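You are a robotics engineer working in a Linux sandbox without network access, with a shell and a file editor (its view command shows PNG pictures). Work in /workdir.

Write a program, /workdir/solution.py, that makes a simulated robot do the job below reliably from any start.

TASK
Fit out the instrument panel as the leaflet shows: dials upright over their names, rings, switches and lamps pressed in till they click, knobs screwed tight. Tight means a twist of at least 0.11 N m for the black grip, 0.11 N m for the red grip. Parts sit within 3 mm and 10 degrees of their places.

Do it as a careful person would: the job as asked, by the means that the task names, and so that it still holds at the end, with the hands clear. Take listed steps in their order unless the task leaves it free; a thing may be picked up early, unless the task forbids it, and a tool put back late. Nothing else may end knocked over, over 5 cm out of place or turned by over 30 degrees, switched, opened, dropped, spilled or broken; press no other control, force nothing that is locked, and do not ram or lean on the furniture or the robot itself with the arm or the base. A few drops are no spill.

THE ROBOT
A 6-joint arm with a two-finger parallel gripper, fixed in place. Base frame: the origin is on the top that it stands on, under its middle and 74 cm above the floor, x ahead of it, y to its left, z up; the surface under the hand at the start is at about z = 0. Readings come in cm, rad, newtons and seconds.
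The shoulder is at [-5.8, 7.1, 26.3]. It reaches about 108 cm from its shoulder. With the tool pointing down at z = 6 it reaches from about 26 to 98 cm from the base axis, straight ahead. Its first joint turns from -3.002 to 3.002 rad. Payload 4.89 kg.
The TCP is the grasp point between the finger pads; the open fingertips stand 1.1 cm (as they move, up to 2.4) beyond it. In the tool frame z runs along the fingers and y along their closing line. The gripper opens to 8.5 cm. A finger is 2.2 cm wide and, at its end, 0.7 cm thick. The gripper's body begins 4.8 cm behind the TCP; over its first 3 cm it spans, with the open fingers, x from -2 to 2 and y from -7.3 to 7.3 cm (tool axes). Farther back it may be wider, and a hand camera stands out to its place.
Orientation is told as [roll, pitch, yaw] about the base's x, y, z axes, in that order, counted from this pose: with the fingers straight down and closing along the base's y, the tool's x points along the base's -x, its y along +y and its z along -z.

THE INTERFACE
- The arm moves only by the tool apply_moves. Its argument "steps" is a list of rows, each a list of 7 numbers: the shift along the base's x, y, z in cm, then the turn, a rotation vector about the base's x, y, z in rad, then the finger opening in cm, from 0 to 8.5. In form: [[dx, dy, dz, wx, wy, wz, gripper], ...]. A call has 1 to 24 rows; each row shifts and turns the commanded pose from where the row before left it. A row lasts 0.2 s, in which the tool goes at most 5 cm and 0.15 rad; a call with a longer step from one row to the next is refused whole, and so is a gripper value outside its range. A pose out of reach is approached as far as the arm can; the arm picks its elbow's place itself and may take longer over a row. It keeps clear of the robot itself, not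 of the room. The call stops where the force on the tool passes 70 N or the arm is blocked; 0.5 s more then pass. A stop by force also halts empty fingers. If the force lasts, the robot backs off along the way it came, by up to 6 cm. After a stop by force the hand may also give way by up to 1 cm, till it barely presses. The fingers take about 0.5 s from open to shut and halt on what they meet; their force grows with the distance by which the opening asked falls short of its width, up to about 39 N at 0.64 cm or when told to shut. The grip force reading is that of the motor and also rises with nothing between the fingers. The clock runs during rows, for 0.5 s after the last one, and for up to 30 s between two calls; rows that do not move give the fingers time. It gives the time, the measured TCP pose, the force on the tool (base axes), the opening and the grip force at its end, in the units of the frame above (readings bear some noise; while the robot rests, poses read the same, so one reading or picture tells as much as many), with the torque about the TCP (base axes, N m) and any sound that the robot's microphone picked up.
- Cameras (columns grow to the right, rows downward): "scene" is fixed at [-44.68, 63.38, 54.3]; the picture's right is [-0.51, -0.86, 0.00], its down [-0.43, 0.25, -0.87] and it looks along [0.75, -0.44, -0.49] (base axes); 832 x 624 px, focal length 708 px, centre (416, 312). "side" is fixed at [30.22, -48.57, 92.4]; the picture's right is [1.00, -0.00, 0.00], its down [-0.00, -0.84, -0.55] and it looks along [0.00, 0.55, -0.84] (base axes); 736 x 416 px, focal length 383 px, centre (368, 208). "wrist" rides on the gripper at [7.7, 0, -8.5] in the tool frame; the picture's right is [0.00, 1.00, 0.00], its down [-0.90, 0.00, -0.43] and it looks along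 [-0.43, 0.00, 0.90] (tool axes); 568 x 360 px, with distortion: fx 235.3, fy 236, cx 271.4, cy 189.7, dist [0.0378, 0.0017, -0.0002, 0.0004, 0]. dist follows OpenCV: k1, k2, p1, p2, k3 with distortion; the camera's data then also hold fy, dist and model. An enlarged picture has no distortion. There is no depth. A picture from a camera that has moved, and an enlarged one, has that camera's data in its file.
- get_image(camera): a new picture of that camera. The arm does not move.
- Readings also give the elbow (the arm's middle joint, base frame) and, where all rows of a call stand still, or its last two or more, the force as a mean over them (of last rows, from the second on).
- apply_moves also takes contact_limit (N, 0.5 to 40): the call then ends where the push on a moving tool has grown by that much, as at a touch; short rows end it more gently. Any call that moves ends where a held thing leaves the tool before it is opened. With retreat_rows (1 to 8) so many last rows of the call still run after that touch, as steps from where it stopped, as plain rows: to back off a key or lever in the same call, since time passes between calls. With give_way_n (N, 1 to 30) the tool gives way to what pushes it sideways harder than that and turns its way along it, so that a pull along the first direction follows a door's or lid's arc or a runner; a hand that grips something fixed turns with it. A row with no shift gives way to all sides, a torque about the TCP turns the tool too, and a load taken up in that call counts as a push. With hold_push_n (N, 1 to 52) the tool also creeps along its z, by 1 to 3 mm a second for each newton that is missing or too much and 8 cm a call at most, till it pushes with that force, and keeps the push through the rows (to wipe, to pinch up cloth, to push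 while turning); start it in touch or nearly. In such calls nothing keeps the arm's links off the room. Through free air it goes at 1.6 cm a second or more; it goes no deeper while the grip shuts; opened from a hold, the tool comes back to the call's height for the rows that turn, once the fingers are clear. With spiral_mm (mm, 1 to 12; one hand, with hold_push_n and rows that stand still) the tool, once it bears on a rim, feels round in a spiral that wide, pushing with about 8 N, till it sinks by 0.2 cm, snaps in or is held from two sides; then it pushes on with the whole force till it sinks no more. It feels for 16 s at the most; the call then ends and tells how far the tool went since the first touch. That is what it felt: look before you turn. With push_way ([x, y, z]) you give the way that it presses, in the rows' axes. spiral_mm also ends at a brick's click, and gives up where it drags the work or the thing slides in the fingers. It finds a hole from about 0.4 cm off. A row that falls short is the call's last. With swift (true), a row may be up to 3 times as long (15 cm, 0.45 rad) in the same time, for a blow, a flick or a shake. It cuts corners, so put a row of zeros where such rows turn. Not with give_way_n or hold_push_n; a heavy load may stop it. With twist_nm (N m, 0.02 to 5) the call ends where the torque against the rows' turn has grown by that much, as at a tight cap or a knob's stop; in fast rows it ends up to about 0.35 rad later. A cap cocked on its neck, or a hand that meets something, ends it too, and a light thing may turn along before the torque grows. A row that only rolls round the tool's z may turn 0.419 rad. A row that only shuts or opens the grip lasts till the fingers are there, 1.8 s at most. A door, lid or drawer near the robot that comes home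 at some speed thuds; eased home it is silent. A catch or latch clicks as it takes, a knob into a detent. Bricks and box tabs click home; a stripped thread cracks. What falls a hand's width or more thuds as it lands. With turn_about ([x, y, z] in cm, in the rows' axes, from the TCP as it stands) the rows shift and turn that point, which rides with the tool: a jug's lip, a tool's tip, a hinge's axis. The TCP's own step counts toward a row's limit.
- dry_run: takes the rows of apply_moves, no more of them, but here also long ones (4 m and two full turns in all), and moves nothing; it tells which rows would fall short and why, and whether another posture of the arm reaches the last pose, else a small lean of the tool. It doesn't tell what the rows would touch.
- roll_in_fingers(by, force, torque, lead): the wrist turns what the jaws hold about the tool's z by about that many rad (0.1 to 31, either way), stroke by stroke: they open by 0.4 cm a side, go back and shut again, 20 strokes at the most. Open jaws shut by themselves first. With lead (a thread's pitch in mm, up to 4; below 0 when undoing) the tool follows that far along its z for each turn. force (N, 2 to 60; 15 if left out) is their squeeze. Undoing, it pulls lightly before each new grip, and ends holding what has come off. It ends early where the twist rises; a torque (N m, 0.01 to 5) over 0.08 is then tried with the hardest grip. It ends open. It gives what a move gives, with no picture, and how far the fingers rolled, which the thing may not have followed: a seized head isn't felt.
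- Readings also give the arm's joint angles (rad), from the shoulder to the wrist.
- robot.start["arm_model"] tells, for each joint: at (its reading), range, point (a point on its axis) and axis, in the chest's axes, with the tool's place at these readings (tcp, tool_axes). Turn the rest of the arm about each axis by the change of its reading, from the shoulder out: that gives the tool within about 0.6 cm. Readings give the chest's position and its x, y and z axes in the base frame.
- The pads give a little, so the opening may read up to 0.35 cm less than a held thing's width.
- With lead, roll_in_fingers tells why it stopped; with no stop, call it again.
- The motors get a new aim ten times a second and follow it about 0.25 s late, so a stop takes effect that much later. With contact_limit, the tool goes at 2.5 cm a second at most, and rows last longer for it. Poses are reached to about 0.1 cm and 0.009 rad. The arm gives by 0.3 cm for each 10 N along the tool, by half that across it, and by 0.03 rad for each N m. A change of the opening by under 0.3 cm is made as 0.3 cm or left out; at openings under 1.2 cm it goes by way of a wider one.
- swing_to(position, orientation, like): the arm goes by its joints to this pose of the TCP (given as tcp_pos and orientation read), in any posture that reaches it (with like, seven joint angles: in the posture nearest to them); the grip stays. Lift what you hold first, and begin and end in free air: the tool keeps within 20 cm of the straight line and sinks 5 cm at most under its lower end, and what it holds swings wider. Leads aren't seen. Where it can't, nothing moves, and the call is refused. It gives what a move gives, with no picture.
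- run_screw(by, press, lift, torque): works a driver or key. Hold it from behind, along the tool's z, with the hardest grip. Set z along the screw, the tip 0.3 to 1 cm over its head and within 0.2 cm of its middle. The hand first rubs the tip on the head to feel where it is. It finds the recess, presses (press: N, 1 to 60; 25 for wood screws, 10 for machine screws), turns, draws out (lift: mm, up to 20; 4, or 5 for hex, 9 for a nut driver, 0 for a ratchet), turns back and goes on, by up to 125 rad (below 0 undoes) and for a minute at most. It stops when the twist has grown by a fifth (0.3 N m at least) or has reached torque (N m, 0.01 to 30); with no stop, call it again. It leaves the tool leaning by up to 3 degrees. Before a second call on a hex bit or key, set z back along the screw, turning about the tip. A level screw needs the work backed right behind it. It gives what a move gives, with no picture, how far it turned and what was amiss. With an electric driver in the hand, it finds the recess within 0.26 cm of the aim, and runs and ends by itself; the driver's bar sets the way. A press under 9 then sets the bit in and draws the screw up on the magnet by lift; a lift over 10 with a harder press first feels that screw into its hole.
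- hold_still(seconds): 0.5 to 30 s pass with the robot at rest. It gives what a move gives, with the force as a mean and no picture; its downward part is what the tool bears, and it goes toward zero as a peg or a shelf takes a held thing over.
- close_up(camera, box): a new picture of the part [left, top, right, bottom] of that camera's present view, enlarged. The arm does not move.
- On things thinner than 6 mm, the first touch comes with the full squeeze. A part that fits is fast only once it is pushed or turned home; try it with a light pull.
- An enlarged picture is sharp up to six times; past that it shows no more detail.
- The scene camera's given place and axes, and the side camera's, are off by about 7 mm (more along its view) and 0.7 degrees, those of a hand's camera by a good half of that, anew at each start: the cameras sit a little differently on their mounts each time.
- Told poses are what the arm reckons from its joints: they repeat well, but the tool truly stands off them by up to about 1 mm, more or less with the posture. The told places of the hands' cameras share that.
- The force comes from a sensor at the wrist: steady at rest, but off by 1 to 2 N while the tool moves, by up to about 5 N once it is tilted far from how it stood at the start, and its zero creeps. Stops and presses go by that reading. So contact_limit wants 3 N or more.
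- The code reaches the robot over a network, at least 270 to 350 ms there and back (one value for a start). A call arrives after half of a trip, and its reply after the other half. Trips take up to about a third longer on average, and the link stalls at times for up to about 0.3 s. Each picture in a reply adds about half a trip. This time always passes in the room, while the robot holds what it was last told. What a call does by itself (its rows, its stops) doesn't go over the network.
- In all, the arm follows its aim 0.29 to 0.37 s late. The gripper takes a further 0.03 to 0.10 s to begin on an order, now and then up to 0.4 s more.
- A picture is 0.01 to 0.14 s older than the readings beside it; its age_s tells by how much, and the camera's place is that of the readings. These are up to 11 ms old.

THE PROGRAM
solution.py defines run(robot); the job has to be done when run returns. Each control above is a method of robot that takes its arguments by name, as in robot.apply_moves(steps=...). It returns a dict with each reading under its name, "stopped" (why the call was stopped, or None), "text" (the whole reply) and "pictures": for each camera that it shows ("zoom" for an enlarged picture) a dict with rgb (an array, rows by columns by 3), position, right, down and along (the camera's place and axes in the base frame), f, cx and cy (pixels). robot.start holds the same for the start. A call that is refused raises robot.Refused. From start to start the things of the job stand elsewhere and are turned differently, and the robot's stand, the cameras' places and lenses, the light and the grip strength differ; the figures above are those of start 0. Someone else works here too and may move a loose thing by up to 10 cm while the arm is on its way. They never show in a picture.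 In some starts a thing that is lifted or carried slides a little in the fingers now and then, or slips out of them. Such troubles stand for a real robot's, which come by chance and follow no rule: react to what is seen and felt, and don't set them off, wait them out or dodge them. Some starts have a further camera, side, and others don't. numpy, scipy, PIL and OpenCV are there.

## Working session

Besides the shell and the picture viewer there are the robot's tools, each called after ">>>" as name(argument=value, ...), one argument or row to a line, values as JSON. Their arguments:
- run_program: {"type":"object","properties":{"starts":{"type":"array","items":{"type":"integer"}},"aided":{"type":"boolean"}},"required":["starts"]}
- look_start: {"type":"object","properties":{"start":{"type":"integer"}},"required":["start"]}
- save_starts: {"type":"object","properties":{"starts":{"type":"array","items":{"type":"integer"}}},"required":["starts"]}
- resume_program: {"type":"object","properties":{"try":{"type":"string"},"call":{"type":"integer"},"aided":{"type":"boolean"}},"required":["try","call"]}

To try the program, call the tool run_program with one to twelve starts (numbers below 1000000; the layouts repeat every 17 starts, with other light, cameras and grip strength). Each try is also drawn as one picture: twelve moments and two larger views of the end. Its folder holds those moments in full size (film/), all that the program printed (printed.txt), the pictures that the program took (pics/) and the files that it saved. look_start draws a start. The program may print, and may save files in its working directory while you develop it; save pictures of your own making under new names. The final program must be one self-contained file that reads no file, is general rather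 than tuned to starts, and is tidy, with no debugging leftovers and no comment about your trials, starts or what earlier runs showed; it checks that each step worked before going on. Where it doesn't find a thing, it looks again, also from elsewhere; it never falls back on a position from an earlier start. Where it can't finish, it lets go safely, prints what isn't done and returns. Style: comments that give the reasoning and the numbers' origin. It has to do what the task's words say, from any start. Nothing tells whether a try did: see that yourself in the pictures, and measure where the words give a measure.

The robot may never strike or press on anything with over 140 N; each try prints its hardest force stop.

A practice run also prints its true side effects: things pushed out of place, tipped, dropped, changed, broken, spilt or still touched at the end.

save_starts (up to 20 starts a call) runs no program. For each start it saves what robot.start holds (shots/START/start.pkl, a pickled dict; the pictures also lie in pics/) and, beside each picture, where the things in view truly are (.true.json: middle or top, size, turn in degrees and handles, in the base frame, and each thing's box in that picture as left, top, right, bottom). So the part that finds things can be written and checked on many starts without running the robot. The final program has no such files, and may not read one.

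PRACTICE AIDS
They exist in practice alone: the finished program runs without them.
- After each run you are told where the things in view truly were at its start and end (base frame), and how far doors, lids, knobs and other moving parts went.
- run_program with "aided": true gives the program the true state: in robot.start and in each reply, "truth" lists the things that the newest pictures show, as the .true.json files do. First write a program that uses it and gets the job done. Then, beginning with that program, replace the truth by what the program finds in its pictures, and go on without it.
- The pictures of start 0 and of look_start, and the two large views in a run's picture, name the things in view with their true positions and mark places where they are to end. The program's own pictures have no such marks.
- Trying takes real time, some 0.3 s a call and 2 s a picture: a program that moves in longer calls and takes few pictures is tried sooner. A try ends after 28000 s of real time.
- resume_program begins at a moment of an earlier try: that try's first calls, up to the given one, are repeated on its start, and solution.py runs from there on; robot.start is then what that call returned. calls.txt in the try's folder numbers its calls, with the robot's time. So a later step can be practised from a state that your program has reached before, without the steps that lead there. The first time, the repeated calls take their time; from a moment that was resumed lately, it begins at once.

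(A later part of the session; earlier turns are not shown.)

```bash
cd /workdir; cat src/10_geom.py src/20_arm.py
```

```text
import re
from collections import namedtuple
from contextlib import suppress
from functools import cached_property
from itertools import islice

import cv2
import numpy as np
from scipy.ndimage import gaussian_filter1d
from scipy.optimize import least_squares
from scipy.spatial.transform import Rotation

# Lengths are in cm, angles in rad and forces in N throughout.


class Trouble(Exception):
    """A step did not work as it should."""


def wrap(angle):
    return (angle + np.pi) % (2 * np.pi) - np.pi


def unit(angle):
    """Level unit vector(s) in the plane."""
    return np.stack([np.cos(angle), np.sin(angle)], -1)


def turn2(angle):
    c, s = np.cos(angle), np.sin(angle)
    return np.array([[c, -s], [s, c]])


def turn3(angle):
    return Rotation.from_rotvec([0, 0, angle]).as_matrix()


def at_height(xy, z):
    xy = np.asarray(xy, float)[..., :2]
    return np.concatenate([xy, np.broadcast_to(z, xy.shape[:-1])[..., None]], -1)


def sample(image, uv):
    """An image's values at pixel places of any shape; zero outside it."""
    flat = np.asarray(uv, np.float32).reshape(-1, 2)
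    count, width = len(flat), 1024   # remap takes no side longer than 32767
    grid = np.zeros((-(-max(count, 1) // width) * width, 2), np.float32)
    grid[:count] = flat
    values = cv2.remap(image, grid.reshape(-1, width, 2), None, cv2.INTER_LINEAR)
    return values.reshape((-1,) + image.shape[2:])[:count].reshape(uv.shape[:-1] + image.shape[2:])


FINGERS_DOWN = np.diag([-1.0, 1.0, -1.0])


def tool_axes(orientation):
    return Rotation.from_euler("xyz", orientation).as_matrix() @ FINGERS_DOWN


class Pose:
    """A tool pose.  The hand camera looks along `heading`, the jaws close across it, and
    `lean` swings the fingers about their closing line towards the camera's side."""

    def __init__(self, position, heading, lean=0.0):
        self.p, self.heading, self.lean = np.array(position, float), float(heading), float(lean)
        self.R = tool_axes([0.0, self.lean, self.heading])

    def shifted(self, shift):
        return Pose(self.p + shift, self.heading, self.lean)

    def at(self, z):
        return Pose(at_height(self.p, z), self.heading, self.lean)


class View:
    """One picture with its camera."""

    def __init__(self, picture):
        self.rgb = picture["rgb"]
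        u, _, vt = np.linalg.svd(np.array([picture["right"], picture["down"], picture["along"]], float).T)
        self.c, self.R = np.array(picture["position"], float), u @ vt
        self.f = np.array([picture["f"], picture.get("fy", picture["f"])])
        # The told centre counts from the picture's corner, arrays from the first pixel's middle.
        self.centre = np.array([picture["cx"], picture["cy"]]) - 0.5
        self.dist = np.array(picture.get("dist", np.zeros(5)), float)
        self.size = np.array(self.rgb.shape[1::-1])

    @cached_property
    def smooth(self):
        return cv2.GaussianBlur(self.rgb.astype(np.float32), (0, 0), 0.7)

    def project(self, points):
        q = (np.asarray(points, float) - self.c) @ self.R
        depth = np.maximum(q[..., 2], 1e-3)
        x, y = np.clip(q[..., 0] / depth, -9, 9), np.clip(q[..., 1] / depth, -9, 9)
        k1, k2, p1, p2, k3 = self.dist
        r2 = x * x + y * y
        k = 1 + r2 * (k1 + r2 * (k2 + r2 * k3))
        bent = np.stack([x * k + 2 * p1 * x * y + p2 * (r2 + 2 * x * x),
                         y * k + 2 * p2 * x * y + p1 * (r2 + 2 * y * y)], -1)
        return bent * self.f + self.centre

    def inside(self, uv, margin=2):
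        return ((uv >= margin) & (uv <= self.size - 1 - margin)).all(-1)

    def in_sight(self, points):
        return ((points - self.c) @ self.R[:, 2] > 1) & self.inside(self.project(points))

    def rays(self, uv):
        flat = ((np.asarray(uv, float) - self.centre) / self.f).reshape(-1, 1, 2)
        if self.dist.any():
            flat = cv2.undistortPoints(flat, np.eye(3), self.dist)
        return at_height(flat.reshape(-1, 2), 1.0) @ self.R.T

    def on_level(self, uv, z):
        """Where the pixels' rays meet the level plane at height z."""
        rays = self.rays(uv)
        return (self.c + rays * ((z - self.c[2]) / rays[:, 2])[:, None])[:, :2]

    def sample(self, uv):
        return sample(self.smooth, uv)


def level_grid(centre, half, step, angle=0.0):
    """Points of a level grid about `centre`, as rows by columns by 2, y growing with the rows."""
    nx, ny = np.round(np.broadcast_to(half, 2) / step).astype(int)
    grid = np.stack(np.meshgrid(np.arange(-nx, nx + 1), np.arange(-ny, ny + 1)), -1) * step
    return grid @ turn2(angle).T + np.asarray(centre)[:2]


def pixel_size(view, point):
    """How many cm a pixel spans at a point."""
    return float((point - view.c) @ view.R[:, 2] / view.f[0])


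def plan_view(view, centre, half, step, z, blur):
    """The level plane at height z as seen from straight above, blurred to about `blur` cm."""
    image = view.sample(view.project(at_height(level_grid(centre, half, step), z)))
    more = blur ** 2 - (1.1 * pixel_size(view, at_height(centre, z))) ** 2
    return cv2.GaussianBlur(image, (0, 0), np.sqrt(more) / step) if more > 0 else image


def edge_field(image, step, faint):
    """Edge directions as vectors of double the angle (so that light-to-dark equals dark-to-light),
    whose length nears 1 where the colours change by much more than the share `faint` per cm."""
    dy, dx = np.gradient(np.log(image + 12), step, axis=(0, 1))
    strength = (dx * dx + dy * dy).mean(-1) + faint ** 2
    return np.dstack([(dx * dx - dy * dy).mean(-1) / strength, (2 * dx * dy).mean(-1) / strength]).astype(np.float32)


# ---------------------------------------------------------------------------------------------
# The arm
# ---------------------------------------------------------------------------------------------

OPEN = 8.5
ROW_SHIFT, ROW_TURN, ROWS = 4.6, 0.14, 24   # a little under the interface's limits for a row
USUAL, FLIPPED = 1, -1                      # the wrist's two postures: the sign of its middle joint
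MAST = (-8.0, -17.0)                        # the mast on the robot's own stand
# What the readings may be off by, with the sizes that are stated for it: the hand camera's place and
# turn in its own axes, then the zeros of the four joints between the first and the last.
ERROR_SIZES = np.array([0.4] * 3 + [0.007] * 3 + [0.003] * 4)


def tip_reach(gap):
    """How far the fingertips stand beyond the TCP, as felt by touching the bench."""
    return float(np.interp(gap, [0, 1.8, 3.0, 5.0, 6.5, 8.5], [2.35, 2.35, 2.28, 2.0, 1.7, 1.08]))


class Kinematics:
    """Closed-form joint angles, with the lengths taken from the robot's own arm model."""

    def __init__(self, start):
        model = start["arm_model"]
        chest = np.array(start["chest position"])
        point, axis = np.array(model["point"]) + chest, np.array(model["axis"])
        side = axis[1]

        def length(a, b):
            d = point[b] - point[a]
            return np.linalg.norm(d - side * (d @ side))

        self.shoulder = point[0]
        self.upper, self.fore = length(1, 3), length(3, 4)
        self.offset = (point[5] - point[0]) @ side
        self.wrist, self.hand = abs(axis[5:7] @ (np.array(model["tcp"]) + chest - point[5]))
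        self.low, self.high = np.array(model["range"]).T
        self.tall = []      # solids high enough for the forearm and the wrist to meet

    def radius(self, p):
        return float(np.linalg.norm(p[:2] - self.shoulder[:2]))

    def bearing(self, p):
        return float(np.arctan2(p[1] - self.shoulder[1], p[0] - self.shoulder[0]))

    def joints(self, pose, posture):
        """The seven joint readings for a pose, or None if the links cannot span it."""
        along = pose.R[:, 2]
        centre = pose.p - self.hand * along
        if self.radius(centre) <= self.offset:
            return None
        q1 = self.bearing(centre) - np.arcsin(self.offset / self.radius(centre))
        out, side = at_height(unit(q1), 0.0), at_height(unit(q1 + np.pi / 2), 0.0)
        link = posture * np.cross(along, side)
        link /= np.linalg.norm(link) + 1e-9
        end = centre - self.wrist * link - self.shoulder
        x, z = end @ out, end[2]
        cos3 = (x * x + z * z - self.upper ** 2 - self.fore ** 2) / (2 * self.upper * self.fore)
        if abs(cos3) > 1:
            return None
        q3 = np.arccos(cos3)
        q2 = np.arctan2(x, z) - np.arctan2(self.fore * np.sin(q3), self.upper + self.fore * cos3)
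        middle = (self.low[4] + self.high[4]) / 2
        q4 = middle + wrap(q2 + q3 - np.arctan2(-link[2], link @ out) - middle)
        q5 = np.arctan2(along @ np.cross(side, link), along @ side)
        q6 = np.arctan2(-pose.R[:, 0] @ np.cross(along, link), -pose.R[:, 0] @ link)
        return np.array([q1, q2, 0.0, q3, q4, q5, q6])

    def place(self, q):
        """TCP and tool axes for joint readings."""
        out, side = at_height(unit(q[0]), 0.0), at_height(unit(q[0] + np.pi / 2), 0.0)
        up = np.array([0.0, 0.0, 1.0])
        pitch = q[1] + q[3] - q[4]
        link = out * np.cos(pitch) - up * np.sin(pitch)
        along = side * np.cos(q[5]) + np.cross(side, link) * np.sin(q[5])
        x = -link * np.cos(q[6]) - np.cross(along, link) * np.sin(q[6])
        p = (self.shoulder + self.upper * (out * np.sin(q[1]) + up * np.cos(q[1]))
             + self.fore * (out * np.sin(q[1] + q[3]) + up * np.cos(q[1] + q[3]))
             + self.offset * side + self.wrist * link + self.hand * along)
        return p, np.stack([x, np.cross(along, x), along], 1)

    def stands_off(self, q, errors):
        """The level shift and the turn that take the tool from its told pose to its true one."""
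        (p, R), (true_p, true_R) = self.place(q), self.place(q + np.insert(errors[6:], [0, 1, 4], 0.0))
        return at_height(true_p - p, 0.0), true_R @ R.T

    def allows(self, pose, posture, spare=0.0):
        """Joint readings if the pose is within the joints' ranges, with the arm off itself and the room.

        By dry runs, the forearm meets the shoulder once the elbow is bent beyond 2.79 rad, and
        the wrist does once its centre is within 19 to 20 cm of the first axis.  An elbow of at
        least 0.25 rad leaves some stretch for small corrections."""
        q = self.joints(pose, posture)
        if q is None or not 0.25 + spare <= q[3] <= 2.77 - spare / 4:
            return None
        if self.radius(pose.p - self.hand * pose.R[:, 2]) < 20.0 + 4 * spare:
            return None
        margin = np.array([0.05, 0.05, 0.0, 0.0, 0.04, 0.05, 0.13]) + spare * np.array([1, 1, 0, 0, 0.3, 1, 1])
        if ((q < self.low + margin) | (q > self.high - margin)).any():
            return None
        out, side, up = turn3(q[0]).T
        elbow = self.shoulder + self.upper * (out * np.sin(q[1]) + up * np.cos(q[1]))
        # Leaning back, the upper arm (radius 6.5) may meet the mast (radius 3.5) on the stand.
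        upper = np.linspace(self.shoulder, elbow, 5)[:, None] + np.array([0.0, 7.0, 14.0])[:, None] * side
        if np.linalg.norm(upper[..., :2] - MAST, axis=-1).min() < 10.5:
            return None
        # The forearm's end and the wrist (radius 5.5) are level with the top of the leaflet when the hand is low.
        fore = out * np.sin(q[1] + q[3]) + up * np.cos(q[1] + q[3])
        wrist = elbow + self.fore * fore + np.r_[np.array([-3.0, 2.0, 8.0, self.offset])[:, None] * side, [-7 * fore, -14 * fore]]
        return q if all(solid.distance(wrist).min() > 6.5 + 8 * spare for solid in self.tall) else None


class HandView(View):
    """A picture from the hand camera, taken as the arm stands now."""

    def __init__(self, picture, arm):
        super().__init__(picture)
        self.kin, self.joints, self.gap = arm.kin, np.array(arm.reading["joint angles"]), arm.width
        self.told_c, self.told_R = self.c, self.R
        self.tool_R = self.R @ arm.camera_axes.T
        self.tool_p = self.c - self.tool_R @ arm.camera_at
        self.correct(arm.errors)

    def correct(self, errors):
        self.shift, turn = self.kin.stands_off(self.joints, errors)
        self.c = self.tool_p + self.shift + turn @ (self.told_c + self.told_R @ errors[:3] - self.tool_p)
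        self.R = turn @ self.told_R @ Rotation.from_rotvec(errors[3:6]).as_matrix()
        return self

    @cached_property
    def hand(self):
        """The pixels that the fingers and the gripper's body take up."""
        mask = np.zeros(self.rgb.shape[:2], np.uint8)
        reach, half = tip_reach(self.gap), self.gap / 2
        pad = [(x, y, z) for x in (-1.15, 1.15) for y in (half - 0.03, half + 1.45) for z in (reach + 0.05, reach - 4)]
        link = [(x, y, z) for x in (-2, 2) for y, z in ((half, reach - 3.7), (half + 3.3, reach - 4), (7, -7), (0, -7))]
        body = [(x, y, z) for x in (-2.1, 2.1) for y in (0, 4) for z in (-4.6, -7)]
        for corners in (pad, link, body):
            for side in (1, -1):
                uv = self.project(np.array(corners) * [1, side, 1] @ self.tool_R.T + self.tool_p + self.shift)
                cv2.fillConvexPoly(mask, cv2.convexHull(np.clip(uv, -9e3, 9e3).round().astype(np.int32)), 255)
        return mask

    def in_sight(self, points):
        return super().in_sight(points) & (sample(self.hand, self.project(points)) == 0)


class Arm:
    """Moves the tool to absolute poses and keeps the latest readings."""

    def __init__(self, robot):
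        self.robot, self.reading = robot, robot.start
        self.kin = Kinematics(robot.start)
        self.gap = min(OPEN, robot.start["finger_gap"])
        self.errors, self.shift = np.zeros(len(ERROR_SIZES)), np.zeros(3)
        self.aim_p, self.aim_R = self.p, self.R
        self.heard = ""
        camera = View(robot.start["pictures"]["wrist"])
        self.camera_at = self.R.T @ (camera.c - self.p)
        self.camera_axes = self.R.T @ camera.R

    @property
    def p(self):
        return np.array(self.reading["tcp_pos"], float) + self.shift

    @property
    def R(self):
        return tool_axes(self.reading["orientation"])

    @property
    def force(self):
        return np.array(self.reading.get("mean force", self.reading["contact_force"]), float)

    @property
    def width(self):
        return self.reading["finger_gap"]

    @property
    def posture(self):
        return USUAL if self.reading["joint angles"][5] > 0 else FLIPPED

    @property
    def pose(self):
        """The commanded pose."""
        heading = np.arctan2(-self.aim_R[0, 1], self.aim_R[1, 1])
        lean = np.arctan2(self.aim_R[2, 0], -self.aim_R[2, 2])
        return Pose(self.aim_p, heading, lean)

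    def ask(self, name, **arguments):
        try:
            return getattr(self.robot, name)(**arguments)
        except self.robot.Refused as refusal:
            raise Trouble(f"{name} was refused ({refusal})") from None

    def call(self, name, **arguments):
        reply = self.ask(name, **arguments)
        self.reading = reply
        self.heard += reply["text"]
        self.correct(self.errors)
        return reply

    def correct(self, errors):
        """Counts the measured and the commanded place from where the tool truly stands."""
        shift, _ = self.kin.stands_off(np.array(self.reading["joint angles"]), errors)
        self.aim_p = self.aim_p + shift - self.shift
        self.errors, self.shift = errors, shift

    def resync(self):
        self.aim_p, self.aim_R = self.p, self.R

    def rows(self, rows, **options):
        """Runs rows of any number; True if they all ran as asked.

        Rows count from the commanded pose, which the replies don't tell, so it is tracked here.
        Under load it lies beyond the measured one by the arm's give: 0.3 cm for 10 N along the
        tool.  A reading in free air that is off by more than the arm's accuracy resets it."""
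        for first in range(0, len(rows), ROWS):
            part = np.array(rows[first:first + ROWS], float)
            before = self.aim_p
            reply = self.call("apply_moves", steps=part.tolist(), **options)
            self.gap = part[-1, 6]
            self.aim_p = self.aim_p + part[:, :3].sum(0)
            for row in part:
                self.aim_R = Rotation.from_rotvec(row[3:6]).as_matrix() @ self.aim_R
            if "on the row's line" in reply["text"] and not part[:, 3:6].any() and part[:, :3].any():
                way = (self.aim_p - before) / np.linalg.norm(self.aim_p - before)
                self.aim_p = before + way * ((self.p - before) @ way)
            elif reply["stopped"] or "out of reach" in reply["text"]:
                self.resync()
            elif "hold_push_n" in options:
                self.aim_p = self.p - [0, 0, 0.03 * self.force[2]]
            elif np.linalg.norm(self.force) < 3 and not part[-1, :6].any():
                if np.linalg.norm(self.p - self.aim_p) > 0.16:
                    self.aim_p = self.p
                if Rotation.from_matrix(self.R @ self.aim_R.T).magnitude() > 0.016:
                    self.aim_R = self.R
            if reply["stopped"] or "out of reach" in reply["text"]:
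                return False
        return True

    def in_reach(self, route, then=(), gap=None):
        """Asks the robot whether it can follow a route, thinned out to fit one call, and then more poses."""
        picks = np.unique(np.linspace(len(route) - 1, 0, min(len(route), ROWS - len(then))).round().astype(int))
        rows, p, R = [], self.aim_p, self.aim_R
        for pose in [route[i] for i in picks] + list(then):
            rows.append([*(pose.p - p), *Rotation.from_matrix(pose.R @ R.T).as_rotvec(), self.gap if gap is None else gap])
            p, R = pose.p, pose.R
        return "fall short" not in self.ask("dry_run", steps=np.array(rows).tolist())["text"]

    def rows_through(self, poses, gap=None, step=ROW_SHIFT):
        """Rows from the commanded pose through the given poses, each leg a straight line."""
        gap = self.gap if gap is None else gap
        rows, p, R = [], self.aim_p, self.aim_R
        for pose in poses:
            shift, turn = pose.p - p, Rotation.from_matrix(pose.R @ R.T).as_rotvec()
            count = int(max(1, np.ceil(np.linalg.norm(shift) / step), np.ceil(np.linalg.norm(turn) / ROW_TURN)))
            rows += [[*(shift / count), *(turn / count), gap]] * count
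            p, R = pose.p, pose.R
        return rows

    def still(self, count=1, gap=None):
        return [[0, 0, 0, 0, 0, 0, self.gap if gap is None else gap]] * count

    def go(self, *poses, gap=None, step=ROW_SHIFT, rest=1, **options):
        return self.rows(self.rows_through(poses, gap, step) + self.still(rest, gap), **options)

    def jaws(self, gap):
        self.rows(self.still(3, gap))

    def settle(self, pose, within=0.035):
        """Goes to a pose close by, and takes out what the joints' friction leaves over."""
        self.go(pose)
        for _ in range(2):
            miss = pose.p - self.p
            if not within < np.linalg.norm(miss[:2]) < 0.5:
                break
            self.rows([[miss[0], miss[1], 0, 0, 0, 0, self.gap]] + self.still())

    def view_from(self, pose):
        """The hand camera as it would stand at a pose, without a picture."""
        right, down, along = (pose.R @ self.camera_axes).T
        return HandView(dict(self.robot.start["pictures"]["wrist"], position=pose.p - self.shift + pose.R @ self.camera_at,
                             right=right, down=down, along=along), self)

    def look(self, around=None):
        """A picture from the hand camera; enlarged to hold the given points, if any."""
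        if around is None:
            return HandView(self.ask("get_image", camera="wrist")["pictures"]["wrist"], self)
        whole = self.view_from(self.pose)
        uv = np.clip(whole.project(around).reshape(-1, 2), 0, whole.size)
        # The picture keeps its shape, and gains no detail past six times.
        half = whole.size * np.clip((np.ptp(uv, axis=0) / whole.size).max(), 1 / 6, 0.9) / 2
        middle = np.clip((uv.min(0) + uv.max(0)) / 2, half, whole.size - half)
        box = [int(round(v)) for v in (*(middle - half), *(middle + half))]
        return HandView(self.ask("close_up", camera="wrist", box=box)["pictures"]["zoom"], self)
```

```bash
cd /workdir; cat src/25_room.py src/30_panel.py
```

```text
# ---------------------------------------------------------------------------------------------
# Keeping clear of things
# ---------------------------------------------------------------------------------------------

class Solid:
    """A convex body, as the planes that bound it."""

    def __init__(self, normals, offsets):
        size = np.linalg.norm(normals, axis=1)
        self.normals, self.offsets = np.array(normals) / size[:, None], np.array(offsets) / size

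    def distance(self, points):
        """Never more than the true distance; below zero inside."""
        return (points @ self.normals.T - self.offsets).max(-1)

    def hides(self, eye, points):
        """Whether the body cuts the lines from the eye to the points."""
        start, slope = self.normals @ eye - self.offsets, (points - eye) @ self.normals.T
        crossing = -start / np.where(abs(slope) < 1e-9, 1e-9, slope)
        enter = np.where(slope < 0, crossing, 0.0).max(-1)
        return enter < np.where(slope >= 0, crossing, 0.995).min(-1)


def prism(outline, bottom, top):
    """An upright body over a convex outline that runs anticlockwise."""
    outline = np.asarray(outline, float)
    sides = np.roll(outline, -1, 0) - outline
    normals = np.c_[sides[:, 1], -sides[:, 0]]
    return Solid(np.r_[at_height(normals, 0.0), [[0, 0, 1], [0, 0, -1]]], np.r_[(normals * outline).sum(1), top, -bottom])


def post(centre, radius, bottom, top):
    return prism(np.asarray(centre)[:2] + radius / np.cos(np.pi / 12) * unit(np.arange(12) * np.pi / 6), bottom, top)


def block(centre, angle, half, bottom, top):
    corners = np.array([[1, -1], [1, 1], [-1, 1], [-1, -1]]) * half
    return prism(np.asarray(centre)[:2] + corners @ turn2(angle).T, bottom, top)


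# The robot's own stand, measured from pictures: a plate that overhangs the bench, its round
# foot, and the arm's base on it.
STAND = [block((2.25, -4.75), 0.0, (13.9, 16.9), 6.8, 10.1), post((0, 0), 12.0, -1, 7), post((6, 0), 7.6, 10, 33)]


def hand_points(gap):
    """Points on the hand's skin in the tool frame, from its data and from side pictures."""
    reach, half = tip_reach(gap), gap / 2
    sections = [(half, reach), (half + 0.7, reach)]
    sections += [(y, reach - back) for y in (half, half + 1.35) for back in (0.65, 1.7, 2.8, 3.9)]
    points = [(x, y, z) for x in (-1.1, 0, 1.1) for y, z in sections]
    points += [(x, y, z) for x in (-1.4, 1.4) for y, z in ((half + 3.2, reach - 5), (half / 2 + 5, -6.5), (6.8, -9.5))]
    points += [(x, y, z) for x in (-2, 2) for y in (0, 3) for z in (-4.8, -7.5)]
    points += [(*(r * unit(a)), z) for r, z in ((3.8, -10.3), (3.8, -14), (4, -18), (6, -24)) for a in np.arange(5) * np.pi / 4]
    points += [(-5.3, 2, -8.5), (-5.3, 2, -12.3), (-3, 2, -8.5)]                            # the box at its back
    points += [(6.5, 1.4, -9.5), (8.8, 1.4, -8.4), (9.7, 1.4, -10.6), (7.5, 1.4, -11.7), (5, 1, -11.3)]  # the camera
    return np.r_[points, np.array(points) * [1, -1, 1]]


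def clearance(points, solids):
    return min((solid.distance(points).min() for solid in solids), default=np.inf)


def between(start, goal, count=None):
    """Poses along the straight line, ending at the goal, by default a row apart; headings are taken
    as they stand."""
    shift, turn, tilt = goal.p - start.p, goal.heading - start.heading, goal.lean - start.lean
    count = count or int(np.ceil(max(np.linalg.norm(shift) / 4.2, np.hypot(turn, tilt) / 0.135) - 1e-6))
    return [Pose(start.p + shift * t, start.heading + turn * t, start.lean + tilt * t) for t in np.arange(1, count + 1) / count]


class Mover:
    """Takes the hand, with what it holds, from place to place through free air."""

    def __init__(self, arm):
        self.arm, self.kin = arm, arm.kin
        self.solids = list(STAND)
        self.load = np.zeros((0, 3))    # points on the held thing, in the tool frame
        self.floor = 30.0               # how high to stay over whatever is not among the solids
        self.swing_bearing = 0.0

    def skin(self, poses, gap=None):
        points = np.r_[hand_points(self.arm.gap if gap is None else gap), self.load]
        return np.array([points @ pose.R.T + pose.p for pose in poses])

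    def round_base(self, start, goal, inner, outer):
        """A way that first gets the hand upright between two distances from the first axis, where it
        is free to turn, and follows an arc there."""
        axis = self.kin.shoulder[:2]
        ends = [Pose([np.clip(self.kin.radius(pose.p), inner, outer), self.kin.bearing(pose.p), pose.p[2]], pose.heading)
                for pose in (start, goal)]
        length = np.linalg.norm((ends[1].p - ends[0].p) * [1, max(ends[0].p[0], ends[1].p[0]), 1])
        count = int(max(length / 4.2, abs(goal.heading - start.heading) / 0.135)) + 1
        arc = [Pose(at_height(axis + pose.p[0] * unit(pose.p[1]), pose.p[2]), pose.heading) for pose in ends[:1] + between(*ends, count)]
        return between(start, arc[0]) + arc[1:] + between(arc[-1], goal)

    def routes(self, start, goal, posture):
        """Yields lists of poses from start to goal, lowest first: up, across, down."""
        first, last = self.kin.joints(start, posture), self.kin.allows(goal, posture)
        if first is None or last is None:
            return
        # The hand turns the way round that keeps its last joint within range.
        turn = (last[0] - first[0]) - (last[6] - first[6])
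        goal = Pose(goal.p, start.heading + turn + wrap(goal.heading - start.heading - turn), goal.lean)
        low = self.floor - min(self.skin([Pose((0, 0, 0), 0.0, lean)])[..., 2].min() for lean in (start.lean, goal.lean))
        room = min(1.2, clearance(self.skin([start, goal]), self.solids) - 0.1)
        for rise in ((0, 0), (0, 2), (2, 0), (2, 2), (0, 4.5), (4.5, 0), (4.5, 4.5), (0, 8), (8, 0), (8, 8), (13, 13), (18, 18)):
            up, over = start.at(max(start.p[2], low + rise[0])), goal.at(max(goal.p[2], low + rise[1]))
            for inner in (None, 25.0, 31.0, 37.0):
                across = between(up, over) if inner is None else self.round_base(up, over, inner, 85.0 if posture == USUAL else 52.0)
                route = between(start, up) + across + between(over, goal) or [goal]
                if self.passes(start, route, posture, room):
                    yield route

    def passes(self, start, route, posture, room):
        before = self.kin.joints(start, posture)
        for pose in route:
            joints = self.kin.allows(pose, posture, -0.04)
            if joints is None or abs(joints - before).max() > 1.0:
                return False
            before = joints
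        fine = [pose for a, b in zip([start] + route, route) for pose in between(a, b, 2)]
        return clearance(self.skin(fine), self.solids) > room

    def can_reach(self, start, goal, posture):
        return next(self.routes(start, goal, posture), None) is not None

    def route_to(self, goal, gap=None):
        """The first route from here that the robot's dry run passes too, or None."""
        routes = islice(self.routes(self.arm.pose, goal, self.arm.posture), 4)
        return next((route for route in routes if self.arm.in_reach(route, gap=gap)), None)

    def follow(self, route, gap=None):
        if route is not None and not self.arm.go(*route, gap=gap):
            raise Trouble("the way was cut short")
        return route is not None

    def reach(self, goal, posture=None, gap=None, then=()):
        """Moves to a pose through free air, if need be by way of a home pose.  False if there is no
        way, or if the poses `then` are out of reach from there; raises Trouble if the move was stopped."""
        posture = posture or self.arm.posture
        homes = (home for home in self.homes() if self.can_reach(home, goal, posture))
        if posture != self.arm.posture and (next(homes, None) is None or not self.swing()):
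            return False
        route = self.route_to(goal, gap)
        if route is None and not self.can_reach(self.arm.pose, goal, posture):
            if any(self.follow(self.route_to(home)) for home in self.homes() if self.can_reach(home, goal, posture)):
                route = self.route_to(goal, gap)
        if route is None or (then and not self.arm.in_reach(route, then, gap)):
            return False
        return self.follow(route, gap)

    def homes(self):
        """Poses in front of the arm that both postures reach."""
        for turn in (0.0, -0.35, 0.35, -0.7, 0.7):
            bearing = self.swing_bearing + turn
            yield Pose(at_height(self.kin.shoulder[:2] + 33 * unit(bearing), 19.0), bearing - 0.4 + np.pi / 2)

    def hop(self, joints):
        """Swings to these joint angles; False if that is refused.  The loss of a held thing is no
        reason to stay half way round."""
        p, R = self.kin.place(joints)
        orientation = Rotation.from_matrix(R @ FINGERS_DOWN).as_euler("xyz")
        try:
            reply = self.arm.call("swing_to", position=p.tolist(), orientation=orientation.tolist(), like=joints.tolist())
        except Trouble:
            return False
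        self.arm.aim_p, self.arm.aim_R = p + self.arm.shift, R
        if reply["stopped"] and "held thing" not in reply["text"]:
            self.arm.resync()
            raise Trouble("the wrist's swing was stopped")
        return True

    def swing(self):
        """Changes the wrist's posture.  Hops along the straight line between the two sets of joint
        angles keep the swing on a known way, on which the hand rises.  Half way the tool lies
        level, and swing_to takes a held thing past there only in a short hop."""
        posture = self.arm.posture
        points = np.r_[hand_points(self.arm.gap), self.load]
        for home in self.homes():
            first, last = self.kin.allows(home, posture), self.kin.allows(home, -posture)
            if first is None or last is None:
                continue
            way = [self.kin.place(joints) for joints in np.linspace(first, last, 13)]
            if clearance(np.array([points @ R.T + p for p, R in way]), self.solids) < 4 or not self.follow(self.route_to(home)):
                continue
            shares = (0.0, 0.33, 0.47, 0.53, 0.67, 1.0) if len(self.load) else (0.0, 0.33, 0.67, 1.0)
            hops = [first + (last - first) * share for share in shares]
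            refused = next((count for count in range(1, len(hops)) if not self.hop(hops[count])), None)
            if refused is None:
                return True
            if not all(self.hop(joints) for joints in hops[:refused - 1][::-1]):
                raise Trouble("the wrist cannot swing back")
        return False


# ---------------------------------------------------------------------------------------------
# The panel
# ---------------------------------------------------------------------------------------------

# The panel's drawing, measured from pictures: x to the reader's right, y up, from the keyhole.
PANEL_TOP, STUD_TOP = 3.9, 6.85
DIAL_SEATS = {"fuel": (-13.7, 0.2), "speed": (-7.8, 6.0), "horizon": (0.0, 7.2),
              "altitude": (7.8, 6.0), "engine": (13.7, 0.2)}
DIAL_HOLE = 2.11
LAMP_SEATS = {"red": (-4.5, 0.0), "green": (4.5, 0.0)}
STUDS = {"black": (-10.5, -5.5), "red": (10.5, -5.5)}
SLOTS = [(-4.5, -5.02), (0.0, -5.02), (4.5, -5.02)]
SLOT_HALF = (0.64, 0.94)
# The leaflet's steps in their order: which part goes where on the panel.
STEPS = ([(name + " gauge", seat) for name, seat in DIAL_SEATS.items()]
         + [("bezel ring", seat) for seat in DIAL_SEATS.values()]
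         + [("toggle", seat) for seat in SLOTS]
         + [(name + " lens", seat) for name, seat in LAMP_SEATS.items()]
         + [(name + " knob", seat) for name, seat in STUDS.items()]
         + [("starter key", (0.0, 0.0))])
PANEL_OUTLINE = np.r_[[[18.0, -7.9]], unit(np.linspace(0, np.pi, 19)) * [18.0, 11.6], [[-18.0, -7.9]]]


def panel_edges():
    """Points on the empty panel's sharp edges with their normals, in the panel's frame."""
    circles = [(seat, DIAL_HOLE) for seat in DIAL_SEATS.values()]
    circles += [(seat, r) for seat in LAMP_SEATS.values() for r in (1.36, 1.04)]
    circles += [(seat, 1.21) for seat in STUDS.values()]
    around = unit(np.arange(32) * np.pi / 16)
    points = [np.array(centre) + r * around for centre, r in circles]
    normals = [around] * len(circles)
    for centre in SLOTS:
        for normal in unit(np.arange(4) * np.pi / 2):
            along = np.linspace(-0.7, 0.7, 5)[:, None] * [-normal[1], normal[0]]
            points.append(centre + (normal + along) * SLOT_HALF)
            normals.append(np.tile(normal, (5, 1)))
    return np.concatenate(points), np.concatenate(normals)


def strongest_edges(view, points, normals, reach):
    """The pixel of the strongest colour change within `reach` along each 3D normal."""
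    steps = np.linspace(-reach, reach, 41)
    uv = view.project(points[:, None] + steps[:, None] * normals[:, None])
    change = np.linalg.norm(gaussian_filter1d(view.sample(uv), 1.5, axis=1, order=1, mode="nearest"), axis=2)
    peak = change.argmax(1)
    good = view.inside(uv).all(1) & (peak > 2) & (peak < 38) & (change.max(1) > 0.8)
    row, peak = np.arange(len(peak)), np.clip(peak, 1, 39)
    before, top, after = change[row, peak - 1], change[row, peak], change[row, peak + 1]
    offset = 0.5 * (before - after) / (before - 2 * top + after - 1e-9)
    return uv[row, peak] + offset[:, None] * (uv[row, peak + 1] - uv[row, peak - 1]) / 2, good


class Panel:
    def __init__(self, origin, angle):
        self.origin, self.angle = np.array(origin, float), float(angle)

    def to_base(self, xy):
        return np.asarray(xy, float) @ turn2(self.angle).T + self.origin

    def from_base(self, xy):
        return (np.asarray(xy, float)[..., :2] - self.origin) @ turn2(self.angle)


def align_edges(view, panel, points, normals):
    """Where the panel's edge points lie in one picture.  Tries all the shifts, turns and sizes that
    a rough pose and an uncalibrated camera leave open, so as not to settle on a neighbouring edge."""
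    field = edge_field(plan_view(view, panel.origin, 24.0, 0.08, PANEL_TOP, 0.12), 0.08, 0.5)
    shifts = level_grid((0, 0), 2.1, 0.15).reshape(-1, 1, 2)
    trials = []
    for angle in panel.angle + np.linspace(-0.06, 0.06, 7):
        ways = unit(2 * (np.arctan2(normals[::2, 1], normals[::2, 0]) + angle))
        for size in np.linspace(0.94, 1.06, 7):
            placed = size * points @ turn2(angle).T
            scores = (sample(field, (placed[::2] + shifts + 24.0) / 0.08) * ways).sum((1, 2))
            trials.append((scores.max(), panel.origin + placed + shifts[scores.argmax()]))
    return max(trials, key=lambda trial: trial[0])[1]


def fit_panel(views, panel):
    """Fits the panel's pose and the errors of the arm's readings to edges in the hand camera's views.
    Returns both, and the share of the edge points in view that lie within 0.6 mm."""
    points, normals = panel_edges()
    x = np.r_[panel.origin, panel.angle, np.zeros(len(ERROR_SIZES))]

    def misses(y, found):
        """An error of its stated size counts like one edge that is 0.3 mm off."""
        trial = Panel(y[:2], y[2])
        return np.concatenate([((trial.from_base(view.correct(y[3:]).on_level(uv, PANEL_TOP)) - points[good])
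                                * normals[good]).sum(1) for view, uv, good in found] + [0.03 * y[3:] / ERROR_SIZES])

    for attempt, reach in enumerate((0.25, 0.25, 0.2, 0.15)):
        trial, found, in_view = Panel(x[:2], x[2]), [], 0
        for view in views:
            view.correct(x[3:])
            placed = align_edges(view, trial, points, normals) if attempt == 0 else trial.to_base(points)
            placed = at_height(placed, PANEL_TOP)
            uv, good = strongest_edges(view, placed, at_height(normals @ turn2(x[2]).T, 0.0), reach)
            in_view += view.inside(view.project(placed), 8).sum()
            if good.any():
                found.append((view, uv[good], good))
        if not found:
            return panel, x[3:], 0.0
        x = least_squares(misses, x, args=(found,), loss="soft_l1" if attempt == 0 else "cauchy",
                          f_scale=reach / 4, x_scale="jac").x
    return Panel(x[:2], x[2]), x[3:], (abs(misses(x, found)) < 0.06).sum() / max(in_view, 60)


def bench_colour(colours):
    """The bench is the commonest bright, nearly grey surface; its colour shows the light's cast."""
    colours = colours.reshape(-1, 3)
    brightest = colours.max(1)
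    grey = colours[(np.ptp(colours, axis=1) < 0.3 * brightest) & (brightest > 0.6 * np.percentile(brightest, 90))]
    return np.median(grey if len(grey) > 20 else colours, axis=0) + 1


def spot_panel(view, centre, half, step):
    """The best match of the panel's green shape within a square: (score up to 1, Panel)."""
    grid = level_grid(centre, half, step)
    points = at_height(grid, PANEL_TOP)
    seen = view.in_sight(points)
    if seen.sum() < 100:
        return 0.0, None
    colours = view.sample(view.project(points))
    logs = np.log((colours + 4) / bench_colour(colours[seen]))
    # Against the bench the paint is less than 0.7 as bright and some 15 % greener.
    green = np.clip((logs[..., 1] - (logs[..., 0] + logs[..., 2]) / 2 - 0.04) / 0.06, 0, 1) * (logs[..., 1] < -0.3)
    evidence = ((2 * green - 1) * seen).astype(np.float32)
    best = (0.0, None)
    for angle in np.arange(0, 2 * np.pi, np.radians(4)):
        local = level_grid((0, 0), 23.0, step) @ turn2(angle)
        outside = prism(PANEL_OUTLINE, -1, 1).distance(at_height(local, 0.0))
        paint = outside < 0
        for seat in DIAL_SEATS.values():
            paint &= np.linalg.norm(local - seat, axis=-1) > DIAL_HOLE
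        bare = ~paint & (outside < 2.5)
        kernel = (paint / paint.sum() - bare / bare.sum()) / 2
        score = cv2.filter2D(evidence, -1, kernel.astype(np.float32), borderType=cv2.BORDER_CONSTANT)
        if score.max() > best[0]:
            best = (float(score.max()), Panel(grid[np.unravel_index(score.argmax(), score.shape)], angle))
    return best
```

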